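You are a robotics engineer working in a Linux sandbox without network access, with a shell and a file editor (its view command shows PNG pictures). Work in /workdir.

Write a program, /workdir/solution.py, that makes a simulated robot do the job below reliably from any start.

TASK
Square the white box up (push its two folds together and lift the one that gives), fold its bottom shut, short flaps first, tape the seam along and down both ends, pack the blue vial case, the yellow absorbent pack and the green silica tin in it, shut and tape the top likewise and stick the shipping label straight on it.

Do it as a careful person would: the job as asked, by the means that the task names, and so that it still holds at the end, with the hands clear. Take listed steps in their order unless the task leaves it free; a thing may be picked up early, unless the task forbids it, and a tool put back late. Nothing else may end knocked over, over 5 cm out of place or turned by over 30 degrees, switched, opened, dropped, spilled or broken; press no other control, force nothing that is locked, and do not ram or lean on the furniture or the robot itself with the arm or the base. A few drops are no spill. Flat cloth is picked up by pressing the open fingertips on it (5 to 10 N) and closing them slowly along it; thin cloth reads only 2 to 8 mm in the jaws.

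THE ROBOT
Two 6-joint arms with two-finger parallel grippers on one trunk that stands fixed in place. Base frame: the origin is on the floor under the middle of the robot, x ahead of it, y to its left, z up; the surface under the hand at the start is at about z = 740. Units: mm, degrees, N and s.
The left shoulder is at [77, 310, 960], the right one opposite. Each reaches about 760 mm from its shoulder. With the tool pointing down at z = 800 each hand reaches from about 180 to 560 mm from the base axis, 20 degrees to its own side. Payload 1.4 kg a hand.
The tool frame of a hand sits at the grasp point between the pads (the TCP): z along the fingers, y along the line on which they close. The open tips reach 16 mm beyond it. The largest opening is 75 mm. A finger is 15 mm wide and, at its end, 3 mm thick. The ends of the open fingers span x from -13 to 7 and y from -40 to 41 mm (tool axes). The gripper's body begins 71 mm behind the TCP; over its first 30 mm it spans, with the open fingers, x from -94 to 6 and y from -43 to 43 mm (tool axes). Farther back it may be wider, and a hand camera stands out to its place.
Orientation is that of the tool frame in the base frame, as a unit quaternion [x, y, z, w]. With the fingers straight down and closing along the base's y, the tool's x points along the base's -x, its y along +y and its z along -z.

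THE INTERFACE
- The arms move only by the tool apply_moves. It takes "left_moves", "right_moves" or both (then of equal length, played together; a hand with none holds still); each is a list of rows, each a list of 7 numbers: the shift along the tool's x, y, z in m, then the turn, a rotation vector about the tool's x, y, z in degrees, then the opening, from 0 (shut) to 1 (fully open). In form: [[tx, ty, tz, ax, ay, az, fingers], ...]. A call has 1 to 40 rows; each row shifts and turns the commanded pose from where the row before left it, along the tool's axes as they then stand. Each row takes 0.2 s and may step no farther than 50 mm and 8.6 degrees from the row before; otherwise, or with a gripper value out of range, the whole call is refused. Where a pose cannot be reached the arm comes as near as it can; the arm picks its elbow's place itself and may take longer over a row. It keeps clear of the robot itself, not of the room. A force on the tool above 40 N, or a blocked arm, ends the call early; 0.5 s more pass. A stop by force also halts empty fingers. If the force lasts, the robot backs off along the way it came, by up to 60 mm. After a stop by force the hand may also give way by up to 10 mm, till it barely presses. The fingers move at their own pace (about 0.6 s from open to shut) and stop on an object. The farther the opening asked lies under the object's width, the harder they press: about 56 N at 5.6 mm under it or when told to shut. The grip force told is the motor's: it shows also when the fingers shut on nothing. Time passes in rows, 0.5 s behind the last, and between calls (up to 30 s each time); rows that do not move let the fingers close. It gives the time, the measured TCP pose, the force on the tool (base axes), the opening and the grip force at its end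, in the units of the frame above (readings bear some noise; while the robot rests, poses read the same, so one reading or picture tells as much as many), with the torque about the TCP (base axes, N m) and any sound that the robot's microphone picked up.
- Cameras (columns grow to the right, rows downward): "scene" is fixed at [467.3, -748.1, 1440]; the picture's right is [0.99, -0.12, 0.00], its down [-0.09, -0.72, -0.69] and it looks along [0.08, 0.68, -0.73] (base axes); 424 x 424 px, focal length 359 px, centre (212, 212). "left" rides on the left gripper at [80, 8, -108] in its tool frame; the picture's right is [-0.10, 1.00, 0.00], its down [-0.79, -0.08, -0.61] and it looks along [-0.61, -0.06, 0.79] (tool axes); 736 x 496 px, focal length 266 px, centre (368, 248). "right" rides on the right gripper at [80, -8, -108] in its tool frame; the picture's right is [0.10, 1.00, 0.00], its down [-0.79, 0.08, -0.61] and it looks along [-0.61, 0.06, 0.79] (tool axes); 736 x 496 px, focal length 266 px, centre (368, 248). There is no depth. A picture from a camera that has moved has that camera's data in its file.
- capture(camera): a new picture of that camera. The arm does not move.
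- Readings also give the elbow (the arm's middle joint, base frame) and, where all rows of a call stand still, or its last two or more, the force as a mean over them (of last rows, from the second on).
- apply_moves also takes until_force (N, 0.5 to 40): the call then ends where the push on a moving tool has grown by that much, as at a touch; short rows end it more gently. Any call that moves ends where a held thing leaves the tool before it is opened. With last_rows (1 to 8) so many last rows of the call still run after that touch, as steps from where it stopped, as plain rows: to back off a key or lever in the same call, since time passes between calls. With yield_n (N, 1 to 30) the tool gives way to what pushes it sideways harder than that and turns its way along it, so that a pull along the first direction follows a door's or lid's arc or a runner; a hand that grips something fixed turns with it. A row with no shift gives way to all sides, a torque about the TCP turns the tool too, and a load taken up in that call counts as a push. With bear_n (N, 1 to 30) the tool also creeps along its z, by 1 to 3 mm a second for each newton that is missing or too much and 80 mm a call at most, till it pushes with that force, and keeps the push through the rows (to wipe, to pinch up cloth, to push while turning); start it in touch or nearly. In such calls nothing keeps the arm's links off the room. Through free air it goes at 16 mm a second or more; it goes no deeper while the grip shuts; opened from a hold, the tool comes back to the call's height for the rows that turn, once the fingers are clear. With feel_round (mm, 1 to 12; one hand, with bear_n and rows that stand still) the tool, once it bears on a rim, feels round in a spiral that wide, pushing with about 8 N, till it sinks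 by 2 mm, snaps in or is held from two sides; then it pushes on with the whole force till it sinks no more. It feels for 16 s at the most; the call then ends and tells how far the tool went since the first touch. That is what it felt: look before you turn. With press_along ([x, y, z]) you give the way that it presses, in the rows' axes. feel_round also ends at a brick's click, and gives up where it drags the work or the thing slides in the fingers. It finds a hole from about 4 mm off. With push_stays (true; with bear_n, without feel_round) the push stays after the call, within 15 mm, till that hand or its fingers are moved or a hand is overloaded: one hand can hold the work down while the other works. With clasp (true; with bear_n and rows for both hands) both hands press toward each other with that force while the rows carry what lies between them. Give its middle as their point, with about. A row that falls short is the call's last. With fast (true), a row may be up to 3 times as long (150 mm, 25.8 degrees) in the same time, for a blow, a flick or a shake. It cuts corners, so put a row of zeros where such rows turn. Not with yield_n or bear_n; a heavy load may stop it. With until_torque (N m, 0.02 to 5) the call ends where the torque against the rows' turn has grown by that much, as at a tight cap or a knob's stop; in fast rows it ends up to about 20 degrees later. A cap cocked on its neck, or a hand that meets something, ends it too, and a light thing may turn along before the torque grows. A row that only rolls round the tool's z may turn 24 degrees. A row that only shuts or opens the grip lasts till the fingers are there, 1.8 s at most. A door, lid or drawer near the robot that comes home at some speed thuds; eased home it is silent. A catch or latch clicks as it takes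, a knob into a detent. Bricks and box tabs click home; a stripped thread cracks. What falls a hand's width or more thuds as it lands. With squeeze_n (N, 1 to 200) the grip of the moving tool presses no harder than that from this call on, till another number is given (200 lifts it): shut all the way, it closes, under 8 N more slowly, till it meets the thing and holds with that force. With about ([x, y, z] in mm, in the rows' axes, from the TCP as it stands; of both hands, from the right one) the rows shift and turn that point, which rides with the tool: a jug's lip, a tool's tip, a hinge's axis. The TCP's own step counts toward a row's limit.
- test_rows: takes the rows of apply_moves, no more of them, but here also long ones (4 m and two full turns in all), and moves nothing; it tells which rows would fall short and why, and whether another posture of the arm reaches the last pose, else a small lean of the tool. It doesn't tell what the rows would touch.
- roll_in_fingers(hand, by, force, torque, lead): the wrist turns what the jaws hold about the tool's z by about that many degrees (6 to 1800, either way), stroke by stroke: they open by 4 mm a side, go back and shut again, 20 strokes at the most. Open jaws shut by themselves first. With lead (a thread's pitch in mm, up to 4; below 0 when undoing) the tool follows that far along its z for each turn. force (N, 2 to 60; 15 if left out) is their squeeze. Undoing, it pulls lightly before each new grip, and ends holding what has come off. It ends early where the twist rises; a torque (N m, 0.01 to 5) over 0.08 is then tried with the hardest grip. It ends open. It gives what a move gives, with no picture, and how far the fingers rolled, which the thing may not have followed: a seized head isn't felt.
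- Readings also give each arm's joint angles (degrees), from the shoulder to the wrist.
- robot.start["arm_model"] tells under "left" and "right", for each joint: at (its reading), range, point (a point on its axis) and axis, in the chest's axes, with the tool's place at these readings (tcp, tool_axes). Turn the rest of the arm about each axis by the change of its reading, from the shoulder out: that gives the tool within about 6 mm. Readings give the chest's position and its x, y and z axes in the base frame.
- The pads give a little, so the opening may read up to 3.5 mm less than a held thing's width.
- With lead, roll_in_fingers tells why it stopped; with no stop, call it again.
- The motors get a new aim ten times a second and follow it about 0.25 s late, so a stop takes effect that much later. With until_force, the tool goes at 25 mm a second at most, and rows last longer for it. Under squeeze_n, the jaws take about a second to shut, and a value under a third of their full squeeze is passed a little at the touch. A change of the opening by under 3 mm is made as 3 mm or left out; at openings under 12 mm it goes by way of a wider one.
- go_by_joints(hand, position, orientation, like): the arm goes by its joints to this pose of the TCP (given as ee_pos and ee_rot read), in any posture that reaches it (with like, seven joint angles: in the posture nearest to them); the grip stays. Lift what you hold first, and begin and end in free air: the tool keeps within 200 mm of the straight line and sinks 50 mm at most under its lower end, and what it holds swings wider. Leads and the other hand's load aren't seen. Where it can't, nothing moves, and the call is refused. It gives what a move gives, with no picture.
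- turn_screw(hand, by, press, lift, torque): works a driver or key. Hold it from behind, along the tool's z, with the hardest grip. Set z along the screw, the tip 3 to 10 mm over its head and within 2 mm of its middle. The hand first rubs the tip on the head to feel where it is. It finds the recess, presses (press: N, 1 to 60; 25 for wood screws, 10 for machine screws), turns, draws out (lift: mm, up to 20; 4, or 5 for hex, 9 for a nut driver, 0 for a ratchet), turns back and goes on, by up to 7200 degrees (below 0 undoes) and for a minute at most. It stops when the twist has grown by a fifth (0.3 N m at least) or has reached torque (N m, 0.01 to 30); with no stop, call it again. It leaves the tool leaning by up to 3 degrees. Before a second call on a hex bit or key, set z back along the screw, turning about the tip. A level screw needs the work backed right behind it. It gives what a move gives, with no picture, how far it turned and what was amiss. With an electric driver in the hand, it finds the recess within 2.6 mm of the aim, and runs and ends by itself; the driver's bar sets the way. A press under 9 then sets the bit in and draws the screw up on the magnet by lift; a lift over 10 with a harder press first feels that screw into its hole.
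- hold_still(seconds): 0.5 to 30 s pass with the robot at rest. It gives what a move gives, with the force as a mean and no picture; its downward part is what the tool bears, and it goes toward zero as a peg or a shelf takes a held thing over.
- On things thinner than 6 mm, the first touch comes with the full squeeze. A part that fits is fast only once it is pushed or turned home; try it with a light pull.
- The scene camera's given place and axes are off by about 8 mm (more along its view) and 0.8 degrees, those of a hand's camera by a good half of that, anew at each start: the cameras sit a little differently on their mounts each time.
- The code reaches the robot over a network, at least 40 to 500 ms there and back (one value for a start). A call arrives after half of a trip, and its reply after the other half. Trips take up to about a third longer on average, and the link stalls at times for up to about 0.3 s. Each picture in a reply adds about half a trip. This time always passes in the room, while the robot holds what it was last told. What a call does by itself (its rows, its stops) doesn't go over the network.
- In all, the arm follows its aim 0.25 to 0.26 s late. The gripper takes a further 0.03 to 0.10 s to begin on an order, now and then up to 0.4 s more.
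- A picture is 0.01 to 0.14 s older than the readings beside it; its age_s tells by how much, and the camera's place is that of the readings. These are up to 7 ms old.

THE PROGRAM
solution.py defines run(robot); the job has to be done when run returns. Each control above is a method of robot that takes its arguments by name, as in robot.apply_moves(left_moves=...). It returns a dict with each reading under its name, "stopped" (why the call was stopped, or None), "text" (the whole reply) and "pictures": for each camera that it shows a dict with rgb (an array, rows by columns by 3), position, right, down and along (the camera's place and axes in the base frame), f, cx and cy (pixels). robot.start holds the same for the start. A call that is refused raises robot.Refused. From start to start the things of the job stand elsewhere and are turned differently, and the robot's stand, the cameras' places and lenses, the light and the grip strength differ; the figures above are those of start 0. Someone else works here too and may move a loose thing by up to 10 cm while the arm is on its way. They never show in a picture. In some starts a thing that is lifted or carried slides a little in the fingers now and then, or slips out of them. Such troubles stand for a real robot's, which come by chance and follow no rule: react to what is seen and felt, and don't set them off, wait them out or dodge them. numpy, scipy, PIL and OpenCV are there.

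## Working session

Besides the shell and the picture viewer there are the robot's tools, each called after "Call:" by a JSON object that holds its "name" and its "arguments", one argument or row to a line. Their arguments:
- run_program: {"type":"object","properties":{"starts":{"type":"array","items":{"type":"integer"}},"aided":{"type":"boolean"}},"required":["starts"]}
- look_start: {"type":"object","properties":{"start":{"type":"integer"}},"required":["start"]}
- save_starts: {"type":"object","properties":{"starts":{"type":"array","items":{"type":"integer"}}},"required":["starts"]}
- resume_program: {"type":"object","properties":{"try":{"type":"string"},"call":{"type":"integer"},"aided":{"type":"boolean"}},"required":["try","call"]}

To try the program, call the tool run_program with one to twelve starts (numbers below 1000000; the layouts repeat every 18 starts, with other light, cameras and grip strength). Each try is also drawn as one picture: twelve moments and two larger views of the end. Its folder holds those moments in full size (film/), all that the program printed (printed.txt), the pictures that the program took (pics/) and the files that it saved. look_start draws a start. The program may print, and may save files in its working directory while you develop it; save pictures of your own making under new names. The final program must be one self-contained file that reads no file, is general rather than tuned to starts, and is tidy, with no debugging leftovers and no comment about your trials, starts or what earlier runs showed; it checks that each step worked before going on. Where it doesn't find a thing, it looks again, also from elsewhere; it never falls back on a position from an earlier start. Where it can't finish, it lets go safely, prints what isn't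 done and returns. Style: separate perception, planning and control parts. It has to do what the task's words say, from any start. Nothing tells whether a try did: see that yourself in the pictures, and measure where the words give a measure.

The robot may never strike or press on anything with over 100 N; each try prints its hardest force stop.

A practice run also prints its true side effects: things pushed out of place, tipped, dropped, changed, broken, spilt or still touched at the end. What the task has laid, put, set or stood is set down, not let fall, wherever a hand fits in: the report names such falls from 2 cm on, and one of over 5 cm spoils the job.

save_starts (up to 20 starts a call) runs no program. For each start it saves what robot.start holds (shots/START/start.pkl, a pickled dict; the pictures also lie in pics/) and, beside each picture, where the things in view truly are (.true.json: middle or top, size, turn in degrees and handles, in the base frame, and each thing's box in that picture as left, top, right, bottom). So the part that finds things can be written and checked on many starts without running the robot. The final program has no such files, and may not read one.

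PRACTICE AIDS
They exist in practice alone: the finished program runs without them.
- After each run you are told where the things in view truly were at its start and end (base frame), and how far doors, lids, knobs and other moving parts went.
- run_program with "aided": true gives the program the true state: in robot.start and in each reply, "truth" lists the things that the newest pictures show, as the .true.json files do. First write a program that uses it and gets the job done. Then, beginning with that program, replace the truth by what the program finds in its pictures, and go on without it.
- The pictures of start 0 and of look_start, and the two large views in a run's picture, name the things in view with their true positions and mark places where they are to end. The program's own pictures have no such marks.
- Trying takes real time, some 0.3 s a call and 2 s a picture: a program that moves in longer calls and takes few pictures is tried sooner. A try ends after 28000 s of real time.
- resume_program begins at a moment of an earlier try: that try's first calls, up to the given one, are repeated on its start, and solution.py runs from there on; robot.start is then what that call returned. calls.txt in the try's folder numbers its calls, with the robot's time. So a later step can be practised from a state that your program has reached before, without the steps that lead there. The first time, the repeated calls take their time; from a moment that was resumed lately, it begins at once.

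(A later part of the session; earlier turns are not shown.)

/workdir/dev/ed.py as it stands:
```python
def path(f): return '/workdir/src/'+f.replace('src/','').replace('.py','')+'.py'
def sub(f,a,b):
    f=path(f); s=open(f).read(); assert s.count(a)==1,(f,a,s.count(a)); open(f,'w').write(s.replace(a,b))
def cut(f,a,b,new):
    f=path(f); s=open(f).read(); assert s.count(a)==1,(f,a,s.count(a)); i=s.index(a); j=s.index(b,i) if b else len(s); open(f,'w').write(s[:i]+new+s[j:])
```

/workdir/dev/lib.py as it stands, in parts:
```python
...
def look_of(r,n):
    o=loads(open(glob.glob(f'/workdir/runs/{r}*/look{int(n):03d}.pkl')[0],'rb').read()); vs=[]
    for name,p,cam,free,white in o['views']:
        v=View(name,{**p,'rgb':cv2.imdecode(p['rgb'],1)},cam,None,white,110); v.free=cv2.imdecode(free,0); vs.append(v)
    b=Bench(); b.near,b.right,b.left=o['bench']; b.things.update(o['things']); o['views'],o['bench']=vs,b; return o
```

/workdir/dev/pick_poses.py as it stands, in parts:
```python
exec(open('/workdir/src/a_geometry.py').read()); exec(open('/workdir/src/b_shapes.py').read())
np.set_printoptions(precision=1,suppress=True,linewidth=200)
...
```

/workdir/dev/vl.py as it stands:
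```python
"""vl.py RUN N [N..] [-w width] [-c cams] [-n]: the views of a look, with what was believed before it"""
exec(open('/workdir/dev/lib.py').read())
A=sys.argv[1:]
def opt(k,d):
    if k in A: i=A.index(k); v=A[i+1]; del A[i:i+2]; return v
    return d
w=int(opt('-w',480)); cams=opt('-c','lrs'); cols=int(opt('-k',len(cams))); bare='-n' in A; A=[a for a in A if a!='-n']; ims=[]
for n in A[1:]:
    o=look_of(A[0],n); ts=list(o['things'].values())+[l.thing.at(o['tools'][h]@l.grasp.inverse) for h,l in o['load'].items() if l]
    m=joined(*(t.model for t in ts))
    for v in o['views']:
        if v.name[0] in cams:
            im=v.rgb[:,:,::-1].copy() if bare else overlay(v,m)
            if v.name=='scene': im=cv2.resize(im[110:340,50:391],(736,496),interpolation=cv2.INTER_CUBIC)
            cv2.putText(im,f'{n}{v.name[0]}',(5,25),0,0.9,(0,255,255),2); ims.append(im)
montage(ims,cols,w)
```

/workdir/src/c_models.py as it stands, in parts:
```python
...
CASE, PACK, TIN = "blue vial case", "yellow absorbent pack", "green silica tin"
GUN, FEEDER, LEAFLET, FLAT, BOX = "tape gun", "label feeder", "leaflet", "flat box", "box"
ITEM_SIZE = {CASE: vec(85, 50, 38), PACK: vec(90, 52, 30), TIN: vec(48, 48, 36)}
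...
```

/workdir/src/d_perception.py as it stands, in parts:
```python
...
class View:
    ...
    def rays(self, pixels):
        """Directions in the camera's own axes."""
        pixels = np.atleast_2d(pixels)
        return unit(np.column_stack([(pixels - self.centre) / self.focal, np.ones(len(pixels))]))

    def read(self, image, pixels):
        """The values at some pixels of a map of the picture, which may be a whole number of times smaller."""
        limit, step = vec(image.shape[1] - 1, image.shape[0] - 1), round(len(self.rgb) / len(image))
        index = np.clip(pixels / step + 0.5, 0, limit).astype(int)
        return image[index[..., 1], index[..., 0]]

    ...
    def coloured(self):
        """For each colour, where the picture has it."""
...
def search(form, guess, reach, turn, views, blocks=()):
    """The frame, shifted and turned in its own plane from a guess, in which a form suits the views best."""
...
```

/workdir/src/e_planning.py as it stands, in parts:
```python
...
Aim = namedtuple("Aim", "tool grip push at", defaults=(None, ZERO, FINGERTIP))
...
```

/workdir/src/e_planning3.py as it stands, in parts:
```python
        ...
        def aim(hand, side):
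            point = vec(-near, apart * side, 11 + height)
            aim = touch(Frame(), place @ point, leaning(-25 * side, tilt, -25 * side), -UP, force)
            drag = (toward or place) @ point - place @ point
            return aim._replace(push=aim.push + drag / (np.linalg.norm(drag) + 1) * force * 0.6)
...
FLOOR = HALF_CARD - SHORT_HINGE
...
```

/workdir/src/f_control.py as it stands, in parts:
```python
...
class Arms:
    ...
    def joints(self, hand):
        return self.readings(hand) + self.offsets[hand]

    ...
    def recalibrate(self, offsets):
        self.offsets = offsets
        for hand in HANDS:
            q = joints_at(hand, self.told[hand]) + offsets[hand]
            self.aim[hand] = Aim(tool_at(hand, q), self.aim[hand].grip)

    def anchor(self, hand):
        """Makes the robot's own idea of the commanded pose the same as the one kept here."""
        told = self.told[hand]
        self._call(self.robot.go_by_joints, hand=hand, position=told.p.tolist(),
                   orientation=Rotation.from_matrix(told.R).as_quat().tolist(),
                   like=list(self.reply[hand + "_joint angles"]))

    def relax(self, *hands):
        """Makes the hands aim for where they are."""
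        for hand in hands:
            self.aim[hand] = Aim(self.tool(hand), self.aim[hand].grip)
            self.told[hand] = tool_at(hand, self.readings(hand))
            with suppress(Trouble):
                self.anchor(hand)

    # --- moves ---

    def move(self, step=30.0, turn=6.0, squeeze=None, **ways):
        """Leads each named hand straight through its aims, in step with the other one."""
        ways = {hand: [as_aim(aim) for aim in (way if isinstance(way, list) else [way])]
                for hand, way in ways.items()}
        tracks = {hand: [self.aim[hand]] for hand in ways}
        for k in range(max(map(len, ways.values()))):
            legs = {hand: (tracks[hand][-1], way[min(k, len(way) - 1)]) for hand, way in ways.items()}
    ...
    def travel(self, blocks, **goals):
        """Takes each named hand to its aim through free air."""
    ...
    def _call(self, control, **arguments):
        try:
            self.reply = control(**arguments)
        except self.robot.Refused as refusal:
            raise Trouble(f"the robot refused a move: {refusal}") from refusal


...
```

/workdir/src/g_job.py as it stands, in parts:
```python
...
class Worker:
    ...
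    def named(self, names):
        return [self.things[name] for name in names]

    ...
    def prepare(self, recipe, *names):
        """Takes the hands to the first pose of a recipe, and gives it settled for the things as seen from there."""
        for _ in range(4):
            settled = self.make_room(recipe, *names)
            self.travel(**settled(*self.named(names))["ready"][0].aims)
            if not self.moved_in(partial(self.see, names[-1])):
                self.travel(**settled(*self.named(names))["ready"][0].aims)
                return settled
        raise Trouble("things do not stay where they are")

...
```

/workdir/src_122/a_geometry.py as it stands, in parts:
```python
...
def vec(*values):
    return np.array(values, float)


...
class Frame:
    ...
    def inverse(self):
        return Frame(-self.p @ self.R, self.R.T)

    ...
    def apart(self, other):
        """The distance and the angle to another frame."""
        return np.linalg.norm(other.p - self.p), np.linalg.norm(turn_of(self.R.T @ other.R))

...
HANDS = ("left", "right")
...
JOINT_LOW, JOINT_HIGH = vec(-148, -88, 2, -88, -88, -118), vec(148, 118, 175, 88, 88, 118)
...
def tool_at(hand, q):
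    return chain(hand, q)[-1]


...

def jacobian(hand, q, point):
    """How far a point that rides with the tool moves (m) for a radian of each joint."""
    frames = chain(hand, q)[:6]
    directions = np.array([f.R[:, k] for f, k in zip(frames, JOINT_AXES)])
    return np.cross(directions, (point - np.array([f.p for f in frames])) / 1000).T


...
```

```bash
cd /workdir && cat > dev/t.py <<'EOF'
from ed import *
cut('f_control.py','    def anchor(self, hand):','    # --- moves ---','''    def anchor(self, *hands):
        """Makes the robot's own idea of the commanded pose the same as the one kept here, as the two drift apart."""
        for hand in hands:
            told = self.told[hand]
            with suppress(Trouble):
                self._call(self.robot.go_by_joints, hand=hand, position=told.p.tolist(),
                           orientation=Rotation.from_matrix(told.R).as_quat().tolist(),
                           like=list(self.reply[hand + "_joint angles"]))

    def relax(self, *hands):
        """Makes the hands aim for where they are, or for just short of it if that is at the end of their reach."""
        for hand in hands:
            told = eased(eased(self.joints(hand)) - self.offsets[hand])
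            self.aim[hand] = Aim(tool_at(hand, told + self.offsets[hand]), self.aim[hand].grip)
            self.told[hand] = tool_at(hand, told)
        self.anchor(*hands)

''')
sub('a_geometry.py','''def jacobian(hand, q, point):''','''def eased(q):
    """The nearest posture that is a little short of the joints' limits and of full stretch."""
    lack = max(32 - q[2], 0)
    return np.clip(q + lack * vec(0, -0.5, 1, -0.5, 0, 0), JOINT_LOW + 2, JOINT_HIGH - 2)


def jacobian(hand, q, point):''')
sub('g_job.py','''        for hand in HANDS:
            self.arms.anchor(hand)
''','''        self.arms.anchor(*HANDS)
''')
sub('g_job.py','''            self.travel(**settled(*self.named(names))["ready"][0].aims)
            if not self.moved_in''','''            self.travel(**settled(*self.named(names))["ready"][0].aims)
            self.arms.anchor(*HANDS)
            if not self.moved_in''')
EOF
PYTHONPATH=dev python dev/t.py && python dev/mk.py 11 -s 130_start72/r539
grep -n "== 9" -A32 runs/130_start69/log.txt | cut -c1-200; grep -E "^4[2-6][0-9] " runs/130_start69/moves.txt | cut -c1-250
```

```text
130_start72 ['== r539 call 539']
122:== 9 call 400 t=984
123-   fold the top's short flaps in
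124- folding_short ->(425,-10,90) w1.1 1s  
125- shifting  w0.1 2s  
126-  [404] box (377,14,122) tip0 lean0 [0,0,0,0] T (378,19,123) z792 tip0 wall88 bb90 rb90 fb90 1s
127-  [411] box (420,-7,93) tip0 lean0 [0,0,0,0] T (418,-2,96) z792 tip0 wall88 bb90 rb90 fb90 lb90 1s
128- folding_short  w1.5 0s  
129- bending  w1.2 0s  
130-  [415] box (419,-6,94) tip0 lean0 [0,0,0,0] T (418,-2,96) z792 tip0 wall88 bb90 rb90 lb90 1s
131- bending  w1.2 0s  
132-  [423] box (419,-7,93) tip0 lean0 [14,0,0,0] T (418,-0,95) z792 tip0 wall88 rb90 lb90 lt17 1s
133-  [431] box (421,-5,93) tip0 lean0 [16,16,0,0] T (422,2,94) z792 tip0 wall88 rb90 lb90 lt17 rt16 2s
134- folding_short  w1.3 0s  
135-  [435] box (421,-6,92) tip0 lean0 [16,16,0,0] T (422,2,94) z792 tip0 wall88 lb90 lt17 rt16 1s
136-  [437] heard None stopped stopped in row 36 (left hand): the force on the tool passed its limit at 46 N (the readings are from after the stop); the commanded pose is now the measured one
137-A try failed, as a move was stopped: stopped in row 36 (left hand): the force on the tool passed its limit at 46 N (the readings are from after the stop); the commanded pose is now the measured on
138-== r439 call 439 t=1074
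139-  [449] box (423,-6,92) tip0 lean0 [57,69,0,0] T (422,2,94) z792 tip0 wall88 lb90 lt58 rt67 2s
140- folding_short  w1.2 0s  
141-  [453] box (423,-7,92) tip0 lean0 [57,69,0,0] T (422,2,94) z792 tip0 wall88 lt58 rt67 2s
142- folding_short  w1.3 0s  
143-  [457] box (420,-6,92) tip0 lean0 [57,69,0,0] T (422,2,94) z792 tip0 wall88 lb90 lt58 rt67 1s
144-  [465] box (410,16,98) tip0 lean0 [60,92,0,0] T (407,22,100) z792 tip0 wall88 lb90 lt61 rt91 2s
145-A try failed, as a short flap has sprung back too far.
146-== r465 call 465 t=1127
147-  [475] box (407,16,98) tip0 lean0 [60,92,0,0] T (407,22,100) z792 tip0 wall88 lt61 rt91 1s
148- folding_short  w2.4 1s  
149-  [479] box (408,16,98) tip0 lean0 [60,92,0,0] T (407,22,100) z792 tip0 wall88 lt61 rt91 2s
150- folding_short  w2.4 1s  
151-  [483] box (407,15,97) tip0 lean0 [60,92,0,0] T (407,22,100) z792 tip0 wall88 lb90 lt61 rt91 1s
152-  [491] box (408,16,98) tip0 lean0 [83,92,0,0] T (407,22,100) z792 tip0 wall88 rb90 lb90 lt85 rt92 2s
153-== 10 call 491 t=1180
154-   shut and tape the top
--
203:== 99 call 636 t=1565
204-END cpu 216
420 prepare 10r | l at [319 222 984] off [-5.5 -1.9 -1.5] 1d ask [0 0 0] push [1 -1 -1] F [1 -1 1] w 74.8 | r at [403 -119 937] off [-5.1 0.6 -0.8] 1d ask [0 0 0] push [3 0 -4] F [-2 -1 0] w 44.7
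424 prepare 1r | r at [400 -120 937] off [-2.3 1. -0.6] 1d ask [0 0 0] push [1 0 -1] F [0 -1 0] w 44.7 | l at [319 222 984] off [-5.6 -2.3 -1.1] 1d ask [0 0 0] push [1 -1 -2] F [0 0 0] w 74.8
425 bend 8r | r at [445 -118 884] off [-5.5 -0.7 0.3] 1d ask [0 0 0] push [5 1 -7] F [-2 -1 -1] w 44.7
426 bend 22r | r at [444 -105 881] off [-3.6 0.1 -0.4] 0d ask [0 0 0] push [2 -1 -3] F [2 2 -1] w 38.0
427 bend 6r | r at [398 -91 933] off [-3.8 0.2 -1.6] 1d ask [0 0 0] push [1 -1 -1] F [2 1 -1] w 38.0
428 least_folded 9r | l at [319 222 984] off [-5.6 -2.3 -1.1] 1d ask [0 0 0] push [1 -1 -2] F [0 0 1] w 74.8 | r at [319 -222 984] off [-4.6 -0.9 -0.3] 1d ask [0 0 0] push [3 2 -5] F [1 1 1] w 74.8
432 prepare 14r | l at [433 147 940] off [-4.7 -2.3 -0.6] 0d ask [0 0 0] push [-1 0 1] F [2 -1 1] w 9.9 | r at [448 -154 940] off [-3.3 -0.7 -0.4] 0d ask [0 0 0] push [0 0 0] F [-2 0 0] w 6.7
436 prepare 1r | l at [435 145 940] off [-4.7 -2.1 -0.2] 1d ask [0 0 0] push [-1 0 1] F [-1 2 0] w 0.0 | r at [446 -156 940] off [-4.5 1.1 -1.1] 1d ask [0 0 0] push [0 -1 2] F [4 0 0] w 0.0
439 push_flaps 69r | l at [438 62 805] off [-1.6 -10.6 26.8] 1d ask [0 1 -2] push [0 1 0] F [2 0 2] w 0.0 | r at [443 -72 805] off [-2.4 9.9 8.8] 1d ask [0 -1 -2] push [0 -1 0] F [1 2 2] w 0.0
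442 withdraw 2r | l at [437 47 836] off [1.6 -2.4 1.7] 1d ask [0 0 0] push [0 0 0] F [0 0 1] w 13.9
443 withdraw 10r | l at [430 92 901] off [0.6 0.9 -1.5] 0d ask [0 0 0] push [0 0 2] F [0 0 -1] w 13.9
444 withdraw 2r | r at [440 -58 817] off [1. 3.8 1.4] 1d ask [0 0 0] push [0 -1 0] F [-1 0 1] w 13.9
445 withdraw 11r | r at [437 -103 884] off [-0.5 0.6 -2.3] 0d ask [0 0 0] push [0 -2 4] F [0 1 -1] w 13.9
446 let_go 12r | l at [319 222 984] off [2.3 -0.6 1.9] 1d ask [0 0 0] push [0 0 -2] F [2 -1 1] w 74.8 | r at [319 -222 984] off [0.1 0.5 0.7] 0d ask [0 0 0] push [1 0 -1] F [2 0 0] w 74.8
450 least_folded 1r | l at [319 222 984] off [1.9 -0.5 1.3] 1d ask [0 0 0] push [0 0 -1] F [2 -1 1] w 74.8 | r at [319 -222 984] off [0.3 -0. 0.7] 0d ask [0 0 0] push [1 0 -1] F [2 1 2] w 74.8
454 prepare 14r | l at [435 145 940] off [1. 1.2 -0.1] 0d ask [0 0 0] push [0 0 0] F [-4 1 0] w 0.0 | r at [448 -157 940] off [0.6 -0.7 0.7] 1d ask [0 0 0] push [0 1 -1] F [-3 0 -2] w 0.0
458 prepare 1r | l at [433 145 940] off [1.6 1.2 -0.9] 0d ask [0 0 0] push [0 0 1] F [3 -1 0] w 0.0 | r at [445 -156 940] off [1.5 -0.8 -0.1] 0d ask [0 0 0] push [0 0 0] F [4 -1 0] w 0.0
460 push_flaps 69r | l at [436 61 805] off [24.1 -16.7 14.6] 8d ask [0 1 -2] push [-4 6 -4] F [3 -4 4] w 0.0 | r at [441 -73 805] off [-1.5 -2.3 -2. ] 1d ask [0 -1 -2] push [0 -1 0] F [2 3 0] w 0.0
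461 push_flaps 15r | l at [436 53 936] off [-0.7 -0.2 -2.9] 0d ask [0 0 0] push [-1 2 4] F [0 1 -1] w 0.0 | r at [441 -64 936] off [1.5 0.2 -1.5] 0d ask [0 0 0] push [0 -1 2] F [-1 1 -2] w 0.0
462 least_folded 11r | l at [319 222 984] off [-1. 1. -1.2] 0d ask [0 0 0] push [-1 0 1] F [2 0 1] w 75.1 | r at [319 -222 984] off [-0.4 1. 1. ] 0d ask [0 0 0] push [1 1 -2] F [1 0 2] w 74.8
468 withdraw 2r | l at [318 223 983] off [-0.5 -0.2 -0.2] 0d ask [0 0 0] push [0 0 0] F [0 0 0] w 75.1
469 withdraw 10r | l at [276 245 1047] off [0.9 0.1 -0.1] 0d ask [0 0 0] push [-1 0 1] F [0 -1 -3] w 75.1
```

Call:
{"name": "resume_program", "arguments": {
  "try": "130_start72",
  "call": 539,
  "aided": true
}}

```text
start 72: the program ran to its end; ended at 1319 s after 70 calls; force stops 0; side effects: none; picture: runs/131_start72/film.png
truly, at the start (base frame, mm): white box middle [494.0, -88.0, 742.0], turned -62.0 degrees; blue vial case middle [515.0, 113.0, 759.0], turned 126.0 degrees; white box inside top [455.0, -109.0, 818.0], turned -62.0 degrees; yellow absorbent pack middle [463.0, 281.0, 755.0], turned 157.0 degrees; green silica tin middle [442.0, -369.0, 758.0], turned -77.0 degrees; shipping label middle [638.0, 187.0, 815.0], turned -85.0 degrees; white box front bottom flap middle [416.0, -130.0, 742.0], turned to 0.0 degrees (shut 90.0, open 0.0); white box left bottom flap middle [402.0, -97.0, 748.0], turned to 0.0 degrees (shut 90.0, open 0.0); white box back bottom flap middle [487.0, -262.0, 751.0], turned to 0.0 degrees (shut 90.0, open 0.0); white box left wall middle [477.0, -57.0, 748.0], turned to 2.0 degrees (shut 90.0, open 0.0); white box back wall middle [565.0, -220.0, 751.0], turned to 178.0 degrees (shut 90.0, open 0.0);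 white box left top flap middle [552.0, -17.0, 748.0], turned to 0.0 degrees (shut 90.0, open 0.0); white box front top flap middle [572.0, -46.0, 742.0], turned to 0.0 degrees (shut 90.0, open 0.0); white box back top flap middle [643.0, -178.0, 751.0], turned to 0.0 degrees (shut 90.0, open 0.0)
truly, at the end (base frame, mm): white box middle [554.0, -102.0, 792.0], turned -42.0 degrees; shipping label middle [485.0, -183.0, 845.0], turned -131.0 degrees; white box back top flap middle [478.0, -188.0, 843.0], turned to 90.3 degrees (shut 90.0, open 0.0); white box left top flap middle [448.0, -110.0, 839.0], turned to 90.0 degrees (shut 90.0, open 0.0); white box back wall middle [452.0, -217.0, 792.0], turned to 90.3 degrees (shut 90.0, open 0.0); white box left wall middle [420.0, -84.0, 792.0], turned to 89.7 degrees (shut 90.0, open 0.0); white box front top flap middle [529.0, -130.0, 843.0], turned to 90.3 degrees (shut 90.0, open 0.0); white box right top flap middle [558.0, -208.0, 839.0], turned to 90.0 degrees (shut 90.0, open 0.0); white box back bottom flap middle [478.0, -188.0, 742.0], turned to 90.0 degrees (shut 90.0, open 0.0); white box right wall middle [586.0, -234.0, 792.0], turned to 89.7 degrees (shut 90.0, open 0.0); label feeder middle [664.0, 189.0, 777.0], turned -85.0 degrees
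truly, parts that move: white box front bottom flap turns from 90 (shut) to 0 (open) degrees: 0 at the start, -1.5 to 90.3 on the way, 90 at the end; white box left bottom flap turns from 90 (shut) to 0 (open) degrees: 0 at the start, 0 to 148.2 on the way, 89.7 at the end; white box back bottom flap turns from 90 (shut) to 0 (open) degrees: 0 at the start, -1.5 to 90.3 on the way, 90 at the end; white box left wall turns from 90 (shut) to 0 (open) degrees: 2 at the start, 2 to 105.9 on the way, 89.7 at the end; white box back wall turns from 90 (shut) to 0 (open) degrees: 178 at the start, 74.1 to 178 on the way, 90.3 at the end; white box left top flap turns from 90 (shut) to 0 (open) degrees: 0 at the start, -1.5 to 147.9 on the way, 90 at the end; white box front top flap turns from 90 (shut) to 0 (open) degrees: 0 at the start, -8 to 90.3 on the way, 90.3 at the end; white box back top flap turns from 90 (shut) to 0 (open) degrees: 0 at the start, -0.1 to 90.3 on the way, 90.3 at the end
[539] A try failed, as the right arm finds no free way.
[609] END cpu 19
```

```bash
cd /workdir && sed -n 85,123p runs/130_start69/log.txt | cut -c1-170; ls runs/130_start69/look[34]* | xargs -n1 basename | tr '\n' ' '; python dev/vl.py 130_start69 400 -w 736 -c lr -n; grep -E "^3[6-9][0-9] " runs/130_start69/moves.txt | cut -c1-150
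```

```text
 standing_up  w1.4 0s  
  [278] box (554,-30,89) tip90 lean0 [0,0,0,0] T (555,-21,91) z818 tip90 wall88 bb90 rb90 fb90 lb90 1s
  [294] box (399,-1,86) tip0 lean0 [0,0,0,0] T (399,6,88) z792 tip0 wall88 bb90 rb90 fb90 lb90 1s
== 6 call 294 t=765
   pack the blue vial case
 FAIL packing (418,-16,94) marg1@lift4=11 body1@leave9=14
 setting_aside  w0.2 1s  
  [298] l case (640,206,-33) T (632,219,148) z759 0s
  [302] l case (641,204,-33) T (632,219,148) z759 0s
  [314] l case (425,455,-8) T (416,460,174) z759 0s
 packing  w0.2 0s  
  [318] l case (425,454,-8) T (416,460,174) z759 0s
  [322] l case (425,454,-8) T (416,460,174) z759 0s
  [329] box (401,-0,86) tip0 lean0 [0,0,0,0] T (399,6,88) z792 tip0 wall88 bb90 rb90 fb90 lb90 1s
 peering  w0.1 0s  
  [337] t pack (342,287,-96) T (339,291,-93) z755 0s
  [337] box (398,-0,86) tip0 lean0 [0,0,0,0] T (399,6,88) z792 tip0 wall88 bb90 fb90 lb90 0s
== 7 call 339 t=859
   pack the yellow absorbent pack
 packing ->(386,9,119) w0.9 5s  
 shifting  w1.7 1s  
  [343] box (399,-1,86) tip0 lean0 [0,0,0,0] T (399,6,88) z792 tip0 wall88 bb90 rb90 fb90 lb90 1s
  [350] box (384,14,122) tip0 lean0 [0,0,0,0] T (384,20,124) z792 tip0 wall88 bb90 rb90 fb90 lb90 1s
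 packing  w0.9 0s  
  [354] t pack (344,285,-94) T (339,291,-93) z755 0s
  [358] t pack (344,284,-94) T (339,291,-93) z755 0s
  [365] box (382,12,122) tip0 lean0 [0,0,0,0] T (383,21,124) z792 tip0 wall88 bb90 rb90 fb90 1s
 peering  w0.1 0s  
  [373] box (379,12,122) tip0 lean0 [0,0,0,0] T (378,19,123) z792 tip0 wall88 bb90 rb90 fb90 1s
== 8 call 375 t=933
   pack the green silica tin
 packing  w1.2 0s  
  [379] ca tin (347,-222,-0) T (350,-215,-90) z758 0s
  [383] ca tin (347,-222,-0) T (350,-215,-90) z758 0s
  [390] box (379,14,122) tip0 lean0 [0,0,0,0] T (378,19,123) z792 tip0 wall88 bb90 fb90 lb90 1s
 peering  w0.1 0s  
  [398] box (378,12,122) tip0 lean0 [0,0,0,0] T (378,19,123) z792 tip0 wall88 bb90 fb90 lb90 1s
== 9 call 400 t=984
   fold the top's short flaps in
look302.pkl look308.pkl look314.pkl look318.pkl look322.pkl look329.pkl look337.pkl look339.pkl look343.pkl look350.pkl look354.pkl look358.pkl look365.pkl look373.pkl look375.pkl look379.pkl look383.pkl look390.pkl look398.pkl look400.pkl look404.pkl look411.pkl look415.pkl look423.pkl look431.pkl look435.pkl look449.pkl look453.pkl look457.pkl look465.pkl look475.pkl look479.pkl look483.pkl look491.pkl look495.pkl 360 pick_up 2r | l at [342 261 746] off [-5.1 -1.5 -0.8] 0d ask [0 0 0] push [0 0 4] F [0 -1 0] w 51.9
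361 pick_up 6r | l at [342 261 806] off [-5.6 -1.5 -1.9] 0d ask [0 0 0] push [0 0 7] F [0 0 -2] w 51.9
362 carry_in 15r | l at [401 -12 945] off [-3.3 -1.9 -0.5] 0d ask [0 0 0] push [-1 1 2] F [-5 4 -3] w 51.9
366 carry_in 16r | l at [367 -34 810] off [-3.6 -1.9 1.2] 0d ask [0 0 0] push [0 0 0] F [1 0 2] w 51.9
367 carry_in 10r | l at [367 -34 760] off [-3.9 -2. 2.9] 0d ask [0 0 0] push [0 -1 -2] F [-1 0 6] w 51.9
368 carry_in 2r | l at [367 -34 760] off [-2.8 -2. 1.1] 0d ask [0 0 0] push [0 0 0] F [1 0 1] w 60.9
369 carry_in 17r | l at [400 -14 945] off [-4.1 -3. -0.8] 1d ask [0 0 0] push [-1 1 3] F [-6 4 -2] w 60.9
370 prepare 21r | l at [380 2 951] off [-5.1 -1.9 -3.9] 1d ask [0 0 0] push [0 7 7] F [4 -1 -1] w 74.8 | r at [319 -222 984] off [-2.5 0.7 0.3] 1d ask
374 prepare 1r | l at [378 2 951] off [-4.9 -1.7 -3.2] 1d ask [0 0 0] push [0 7 6] F [4 -1 0] w 74.8 | r at [319 -222 984] off [-2.5 0.7 0.3] 1d ask [
376 prepare 18r | r at [340 -223 824] off [-5.8 1.5 -0.7] 1d ask [0 0 0] push [1 0 3] F [-3 -1 1] w 75.1 | l at [319 222 984] off [-5.6 -3.8 -0.9] 1d 
380 prepare 1r | r at [341 -222 824] off [-6.5 0.6 -0.7] 1d ask [0 0 0] push [1 0 3] F [-1 -1 0] w 75.1 | l at [319 222 984] off [-5.6 -3.8 -0.9] 1d a
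381 pick_up 4r | r at [344 -222 794] off [-4. 2.2 0.3] 1d ask [0 0 0] push [0 0 0] F [0 -1 2] w 75.1
384 pick_up 6r | r at [349 -222 749] off [-4.5 1.7 0.5] 0d ask [0 0 0] push [0 0 -1] F [-1 0 2] w 75.1
385 pick_up 2r | r at [349 -222 749] off [-4.6 0.5 0.1] 0d ask [0 0 0] push [0 0 1] F [-1 0 2] w 47.3
386 pick_up 6r | r at [349 -222 809] off [-5.1 0.4 -2.2] 1d ask [0 0 0] push [1 0 7] F [0 0 -3] w 47.3
387 carry_in 37r | r at [373 18 948] off [-5.6 -0.5 1.6] 1d ask [0 0 0] push [2 0 -4] F [1 0 1] w 47.3
391 carry_in 16r | r at [405 40 813] off [-5.4 -1.1 1.5] 1d ask [0 0 0] push [2 0 -4] F [-3 -3 1] w 47.3
392 carry_in 3r | r at [405 40 801] off [-4.2 0.3 1.8] 0d ask [0 0 0] push [2 0 -4] F [-1 1 0] w 47.3
393 carry_in 2r | r at [405 40 801] off [-5.2 0.3 -0.2] 0d ask [0 0 0] push [1 0 -2] F [-2 -3 0] w 57.4
394 carry_in 14r | r at [373 20 948] off [-3.6 1.3 -2.1] 1d ask [0 0 0] push [0 -1 2] F [-1 -1 -1] w 57.4
395 prepare 31r | r at [319 -222 984] off [-3.4 -0.6 -0.5] 1d ask [0 0 0] push [2 1 -3] F [2 -1 1] w 75.1 | l at [378 4 951] off [-4.2 -1.4 -2.5] 1d a
399 prepare 1r | l at [377 1 951] off [-4.3 -1.4 -1.8] 1d ask [0 0 0] push [0 4 4] F [-1 0 0] w 74.8 | r at [319 -222 984] off [-3.7 -0.6 -1.1] 1d ask
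```

View /workdir/v/a.png

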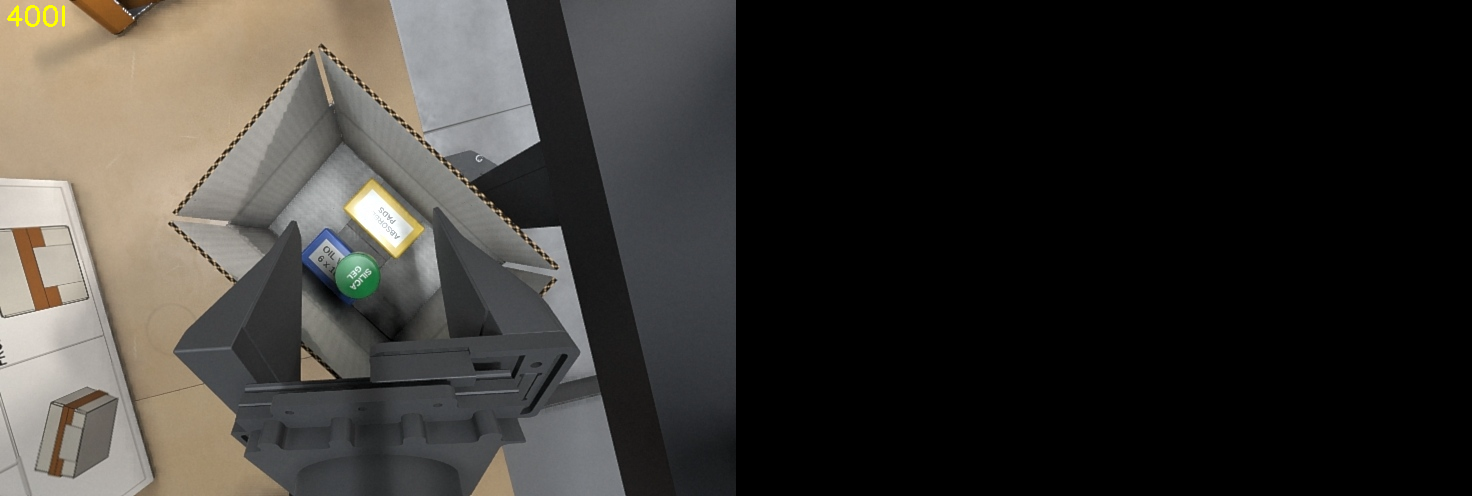

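```bash
cd /workdir && sed -n 1,200p src/d_perception.py
```

```text
# ======================================================================================
# Perception
# ======================================================================================

CAMERAS = (*HANDS, "scene")

# Hue, its half range, and the least and greatest saturation, after white balance.
TINTS = {"table": (31, 13, 0.17, 0.44), "orange": (27, 9, 0.48, 1), "yellow": (46, 9, 0.42, 1),
         "red": (2, 14, 0.36, 1), "green": (138, 25, 0.25, 1), "blue": (225, 20, 0.36, 1),
         "taped card": (29, 12, 0.27, 1)}


def smeared(image, blur):
    """A blurred copy, no finer than it need be."""
    step = 1 + blur // 2
    return cv2.GaussianBlur(image, (0, 0), blur)[::step, ::step].astype(np.float16)


class View:
    """A picture, with the frame of its camera (right, down, along) and the robot's place in it."""

    def __init__(self, name, picture, camera, robot, white, nearest=110):
        self.name, self.picture, self.rgb = name, picture, picture["rgb"]
        self.camera, self.white, self.nearest = camera, white, nearest
        self.focal, self.centre = picture["f"], vec(picture["cx"], picture["cy"]) - 0.5
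        self.free = np.ones(self.rgb.shape[:2], np.uint8)
        for contour in self._contours(robot.centres, robot.radii + 6) if robot else ():
            cv2.fillConvexPoly(self.free, contour.astype(np.int32), 0)
        self.free = cv2.erode(self.free, np.ones((5, 5), np.uint8), borderValue=0)
        self._maps = {}

    def _contours(self, centres, radii):
        """The outlines in the picture of those balls that lie wholly before the camera."""
        ahead = self.project(centres)[1] > radii + 6
        sight, radii = centres[ahead] - self.camera.p, radii[ahead, None]
        across = unit(np.cross(sight, self.camera.R[:, 0]))
        spread = radii / np.sqrt(1 - (radii / np.linalg.norm(sight, axis=1, keepdims=True)) ** 2)
        rims = [centres[ahead] + spread * (across * cos(angle) + np.cross(unit(sight), across) * sin(angle))
                for angle in range(0, 360, 15)]
        return self.project(np.stack(rims, axis=1))[0]

    def project(self, points, camera=None):
        local = (camera or self.camera).inverse @ points
        return local[..., :2] / np.maximum(local[..., 2:], 1) * self.focal + self.centre, local[..., 2]

    def rays(self, pixels):
        """Directions in the camera's own axes."""
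        pixels = np.atleast_2d(pixels)
        return unit(np.column_stack([(pixels - self.centre) / self.focal, np.ones(len(pixels))]))

    def read(self, image, pixels):
        """The values at some pixels of a map of the picture, which may be a whole number of times smaller."""
        limit, step = vec(image.shape[1] - 1, image.shape[0] - 1), round(len(self.rgb) / len(image))
        index = np.clip(pixels / step + 0.5, 0, limit).astype(int)
        return image[index[..., 1], index[..., 0]]

    def unhidden(self, points, blocks):
        """Which points no block hides."""
        shown = np.ones(len(points), bool)
        reach = 1 - 3.0 / np.linalg.norm(points - self.camera.p, axis=1)
        for frame, half in blocks:
            start = frame.inverse @ self.camera.p
            step = frame.inverse @ points - start + 1e-9
            half = np.maximum(half - 1.0, 0.01)
            a, b = (-half - start) / step, (half - start) / step
            enter, leave = np.minimum(a, b).max(1), np.maximum(a, b).min(1)
            shown &= ~((enter < leave) & (enter < reach) & (leave > 0))
        return shown

    def shows(self, points, blocks=()):
        pixels, depth = self.project(points)
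        return (depth > self.nearest) & (self.read(self.free, pixels) > 0) & self.unhidden(points, blocks)

    @cached_property
    def coloured(self):
        """For each colour, where the picture has it."""
        smooth = cv2.GaussianBlur((self.rgb / self.white).astype(np.float32), (0, 0), 0.8)
        hue, saturation, value = cv2.split(cv2.cvtColor(smooth, cv2.COLOR_RGB2HSV))
        value /= np.percentile(value, 97)
        masks = {"white": (saturation < 0.15) & (value > 0.68), "dark": value < 0.38, "pale": value > 0.58,
                 "grey": (saturation < 0.17) & (value > 0.2)}
        for colour, (middle, span, low, high) in TINTS.items():
            apart = np.abs(hue - middle)
            masks[colour] = ((np.minimum(apart, 360 - apart) < span) & (value > 0.1)
                             & (saturation > low) & (saturation <= high))
        return {colour: mask & (self.free > 0) for colour, mask in masks.items()}

    @cached_property
    def tones(self):
        """The picture on a scale on which steps in the shade count nearly as much as lit ones."""
        return cv2.GaussianBlur(np.log(self.rgb.astype(np.float32) + 40), (0, 0), 0.7)

    def likeness(self, colour, blur):
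        """1 on this colour, -1 on bare table, 0 where the picture tells nothing."""
        if (colour, blur) not in self._maps:
            self._maps[colour, blur] = smeared(self.coloured[colour].astype(np.float32) - self.coloured["table"], blur)
        return self._maps[colour, blur]

    def edge_field(self, blur):
        """The edges of the picture, smeared out, as vectors at twice their direction."""
        if blur not in self._maps:
            dx, dy = (cv2.Sobel(self.tones, -1, *order) / 8 for order in ((1, 0), (0, 1)))
            field = np.dstack([(dy * dy - dx * dx).mean(2), -2 * (dx * dy).mean(2)])
            power = np.linalg.norm(field, axis=2)
            strongest = cv2.dilate(power, np.ones((5, 5), np.uint8))
            field *= (self.free / (strongest + 0.02 ** 2))[..., None] * np.hypot(1, 1.1 * blur)
            self._maps[blur] = smeared(field, blur)
        return self._maps[blur]

    def crossings(self, points, tangents, reach):
        """Looks across each edge of a model for the edge in the picture.

        Gives where it is, the direction across it, and whether one was found.
        """
        pixels = self.project(points)[0]
        along = unit(self.project(points + tangents)[0] - pixels + 1e-9)
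        across = along[:, ::-1] * (1, -1)
        steps = np.arange(-reach - 1, reach + 1.01, 0.5)
        profile = 0
        for beside in (-1.5, 0, 1.5):
            where = (pixels + along * beside)[:, None] + across[:, None] * steps[:, None]
            profile += cv2.remap(self.tones, where.astype(np.float32), None, cv2.INTER_LINEAR,
                                 borderMode=cv2.BORDER_REPLICATE) / 3
        slope = np.sqrt(((profile[:, 2:] - profile[:, :-2]) ** 2).mean(2))
        before, here, after = slope[:, :-2], slope[:, 1:-1], slope[:, 2:]
        worth = np.where((here >= before) & (here > after) & (here > 0.014),
                         np.sqrt(here) * np.exp(-(steps[2:-2] / reach) ** 2), 0)
        best = np.arange(len(points)), worth.argmax(1)
        fraction = (after - before)[best] / (2 * (2 * here - before - after)[best] + 1e-9)
        offset = steps[2:-2][best[1]] + 0.5 * np.clip(fraction, -1, 1)
        return pixels + across * offset[:, None], across, worth[best] > 0

    @cached_property
    def features(self):
        sift = cv2.SIFT_create(1200, contrastThreshold=0.02)
        points, words = sift.detectAndCompute(cv2.cvtColor(self.rgb, cv2.COLOR_RGB2GRAY), self.free)
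        if words is None:
            return np.zeros((0, 3)), np.zeros((0, 128))
        return self.rays(np.array([p.pt for p in points]) - 0.25), np.sqrt(words / words.sum(1, keepdims=True))


# --- fitting models to views ----------------------------------------------------------

def edge_match(view, points, tangents, blur):
    """How well the picture has an edge, running the same way, at each point."""
    pixels = view.project(points)[0]
    x, y = np.moveaxis(unit(view.project(points + tangents)[0] - pixels + 1e-9), -1, 0)
    field = view.read(view.edge_field(blur), pixels)
    return np.minimum(field[..., 0] * (x * x - y * y) + field[..., 1] * 2 * x * y, 1)


def skin_match(view, points, colours, blur):
    """How well the picture has the right colour at each point."""
    pixels, match = view.project(points)[0], np.zeros(points.shape[:-1])
    for colour in set(colours):
        match[..., colours == colour] = view.read(view.likeness(colour, blur), pixels[..., colours == colour, :])
    return match


def agreement(model, views, blocks=(), blur=1):
    """A score by which to choose among models of the same thing."""
    blocks, total = [*model.blocks, *blocks], 0.0
    for view in views:
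        edges, skin = view.shows(model.edges, blocks), view.shows(model.skin, blocks)
        total += (edge_match(view, model.edges[edges], model.tangents[edges], blur) - 0.2).sum()
        total += np.minimum(skin_match(view, model.skin[skin], model.colours[skin], blur), 0.2).sum()
    return total


def nudged(frame, values):
    return frame @ Frame((values[0], values[1], 0), rot_z(values[2]))


def search(form, guess, reach, turn, views, blocks=()):
    """The frame, shifted and turned in its own plane from a guess, in which a form suits the views best."""
    random, placed = np.random.default_rng(0), form.at(guess)
    blocks = [*placed.blocks, *blocks]
    seen = [(view, *(random.permutation(np.flatnonzero(view.unhidden(points, blocks)))[:most]
                     for points, most in ((placed.edges, 120), (placed.skin, 60)))) for view in views]

    def score(trials, blur):
        turns, total = np.array([rot_z(-angle) for angle in trials[:, 2]]) @ guess.R.T, np.zeros(len(trials))
        places = (guess @ (trials * vec(1, 1, 0)))[:, None]
        for view, edges, skin in seen:
            total += edge_match(view, places + form.edges[edges] @ turns, form.tangents[edges] @ turns, blur).sum(1)
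            total += skin_match(view, places + form.skin[skin] @ turns, form.colours[skin], blur).sum(1)
        return total

    limits = vec(reach, reach, turn)
    width = limits / 4
    trials = np.vstack([ZERO, random.uniform(-1, 1, (200 + 8 * int(reach + turn), 3)) * limits])
    for blur in (7, 4, 4, 2, 1):
        best = trials[np.argsort(-score(trials, blur))[:10]]
        trials = np.vstack([best, np.repeat(best, 16, 0) + random.normal(0, 1, (160, 3)) * width])
        width = width / 2
    return nudged(guess, best[0])
```

```bash
cd /workdir && cat > dev/stow.py <<'EOF'
import sys,re; sys.path.insert(0,'dev'); from lib import *
ims=[]
for d in sorted(sum((glob.glob(f'runs/{r}*') for r in sys.argv[1:]),[])):
    m=re.search(r'== 9 call (\d+)',open(d+'/log.txt').read())
    if not m: continue
    o=look_of(d[5:],m[1]); v=o['views'][0]; B=o['things'][BOX].frame; s=d[5:]
    for name,col,h in((TIN,'green',ITEM_SIZE[CASE][2]+ITEM_SIZE[TIN][2]-4),(PACK,'yellow',ITEM_SIZE[PACK][2]-3),(CASE,'blue',ITEM_SIZE[CASE][2]-3)):
        yy,xx=np.nonzero(v.coloured[col]); c=B.inverse@v.camera; r=v.rays(np.c_[xx,yy])@c.R.T
        P=c.p+r*((FLOOR+h-c.p[2])/r[:,2])[:,None]; P=P[(abs(P[:,0])<110)&(abs(P[:,1])<80)]
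        if len(P): lo,hi=np.percentile(P[:,:2],[1,99],axis=0); s+=f' | {name[-4:]} x {lo[0]:4.0f}..{hi[0]:3.0f} y {lo[1]:4.0f}..{hi[1]:3.0f}'
    print(s)
EOF
python dev/stow.py 127 130; grep -n "ITEM_SIZE =" -A2 src/*.py; grep -n "^HALF_LENGTH\|^SHORT_HINGE\|FLAP\b.*=" src/c_models.py | head
```

```text
127_start59 |  tin x  -16.. 28 y  -61..-13 | pack x  -53.. 38 y    9.. 63 | case x  -46.. 41 y  -66..-12
127_start60 |  tin x  -16.. 29 y  -64..-16 | pack x  -49.. 38 y    8.. 62 | case x  -41.. 45 y  -70..-18
127_start61 |  tin x  -21.. 24 y  -57..-11 | pack x  -51.. 32 y   10.. 62 | case x  -46.. 38 y  -74..-21
127_start62 |  tin x  -20.. 23 y  -58..-13 | pack x  -51.. 38 y   14.. 64 | case x  -47.. 37 y  -68..-14
127_start63 |  tin x  -18.. 27 y  -60..-13 | pack x  -54.. 36 y   10.. 62 | case x  -42.. 45 y  -66..-14
127_start64 |  tin x  -19.. 24 y  -61..-29 | pack x  -55.. 35 y    9.. 60 | case x  -41.. 45 y  -75..-18
127_start65 |  tin x  -11.. 31 y  -52..-19 | pack x  -56.. 33 y   11.. 62 | case x  -49.. -5 y  -67..-15
127_start66 |  tin x  -18.. 27 y  -52.. -7 | pack x  -46.. 38 y   10.. 65 | case x  -47.. 39 y  -68..-16
127_start67 |  tin x  -17.. 27 y  -56..-13 | pack x  -50.. 40 y   11.. 62 | case x  -42.. 46 y  -72..-12
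130_start68 |  tin x  -13.. 32 y  -60..-12 | pack x  -50.. 41 y    9.. 64 | case x  -41.. 46 y  -69..-14
130_start69 |  tin x   -5.. 41 y  -53.. -8 | pack x  -48.. 41 y   11.. 64 | case x  -47.. 36 y  -70..-17
130_start70 |  tin x  -14.. 31 y  -54..-10 | pack x  -55.. 34 y   10.. 64 | case x  -46.. 39 y  -69..-15
130_start71 |  tin x  -17.. 29 y  -56..-12 | pack x  -57.. 33 y    9.. 61 | case x  -40.. 47 y  -69..-13
130_start72 |  tin x  -14.. 31 y  -56..-14 | pack x  -55.. 35 y    9.. 62 | case x  -46.. 38 y  -63..-14
130_start73 |  tin x  -17.. 27 y  -61..-16 | pack x  -57.. 33 y    7.. 61 | case x  -38.. 47 y  -71..-15
130_start74 |  tin x  -18.. 27 y  -55.. -8 | pack x  -54.. 36 y   12.. 65 | case x  -45.. 43 y  -61..-10
130_start75 |  tin x   -6.. 37 y  -50..-12 | pack x  -54.. 34 y   12.. 61 | case x  -47..  1 y  -62..-12
130_start76 |  tin x  -21.. 24 y  -57..-15 | pack x  -53.. 39 y    7.. 63 | case x  -41.. 45 y  -72..-18
130_start77 |  tin x  -21.. 23 y  -57..-11 | pack x  -54.. 35 y    9.. 62 | case x  -47.. 39 y  -69..-16
src/c_models.py:84:ITEM_SIZE = {CASE: vec(85, 50, 38), PACK: vec(90, 52, 30), TIN: vec(48, 48, 36)}
src/c_models.py-85-LABEL, BARE_FEEDER = "shipping label", "empty feeder"
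src/c_models.py-86-LOOSE = (*ITEM_SIZE, GUN, FEEDER)
195:HALF_LENGTH, HALF_WIDTH, FLAP, HALF_CARD = 112.0, 77.0, 75.0, 2.0
196:SHORT_HINGE, LONG_HINGE, LID = 47.0, 51.0, 53.0
```

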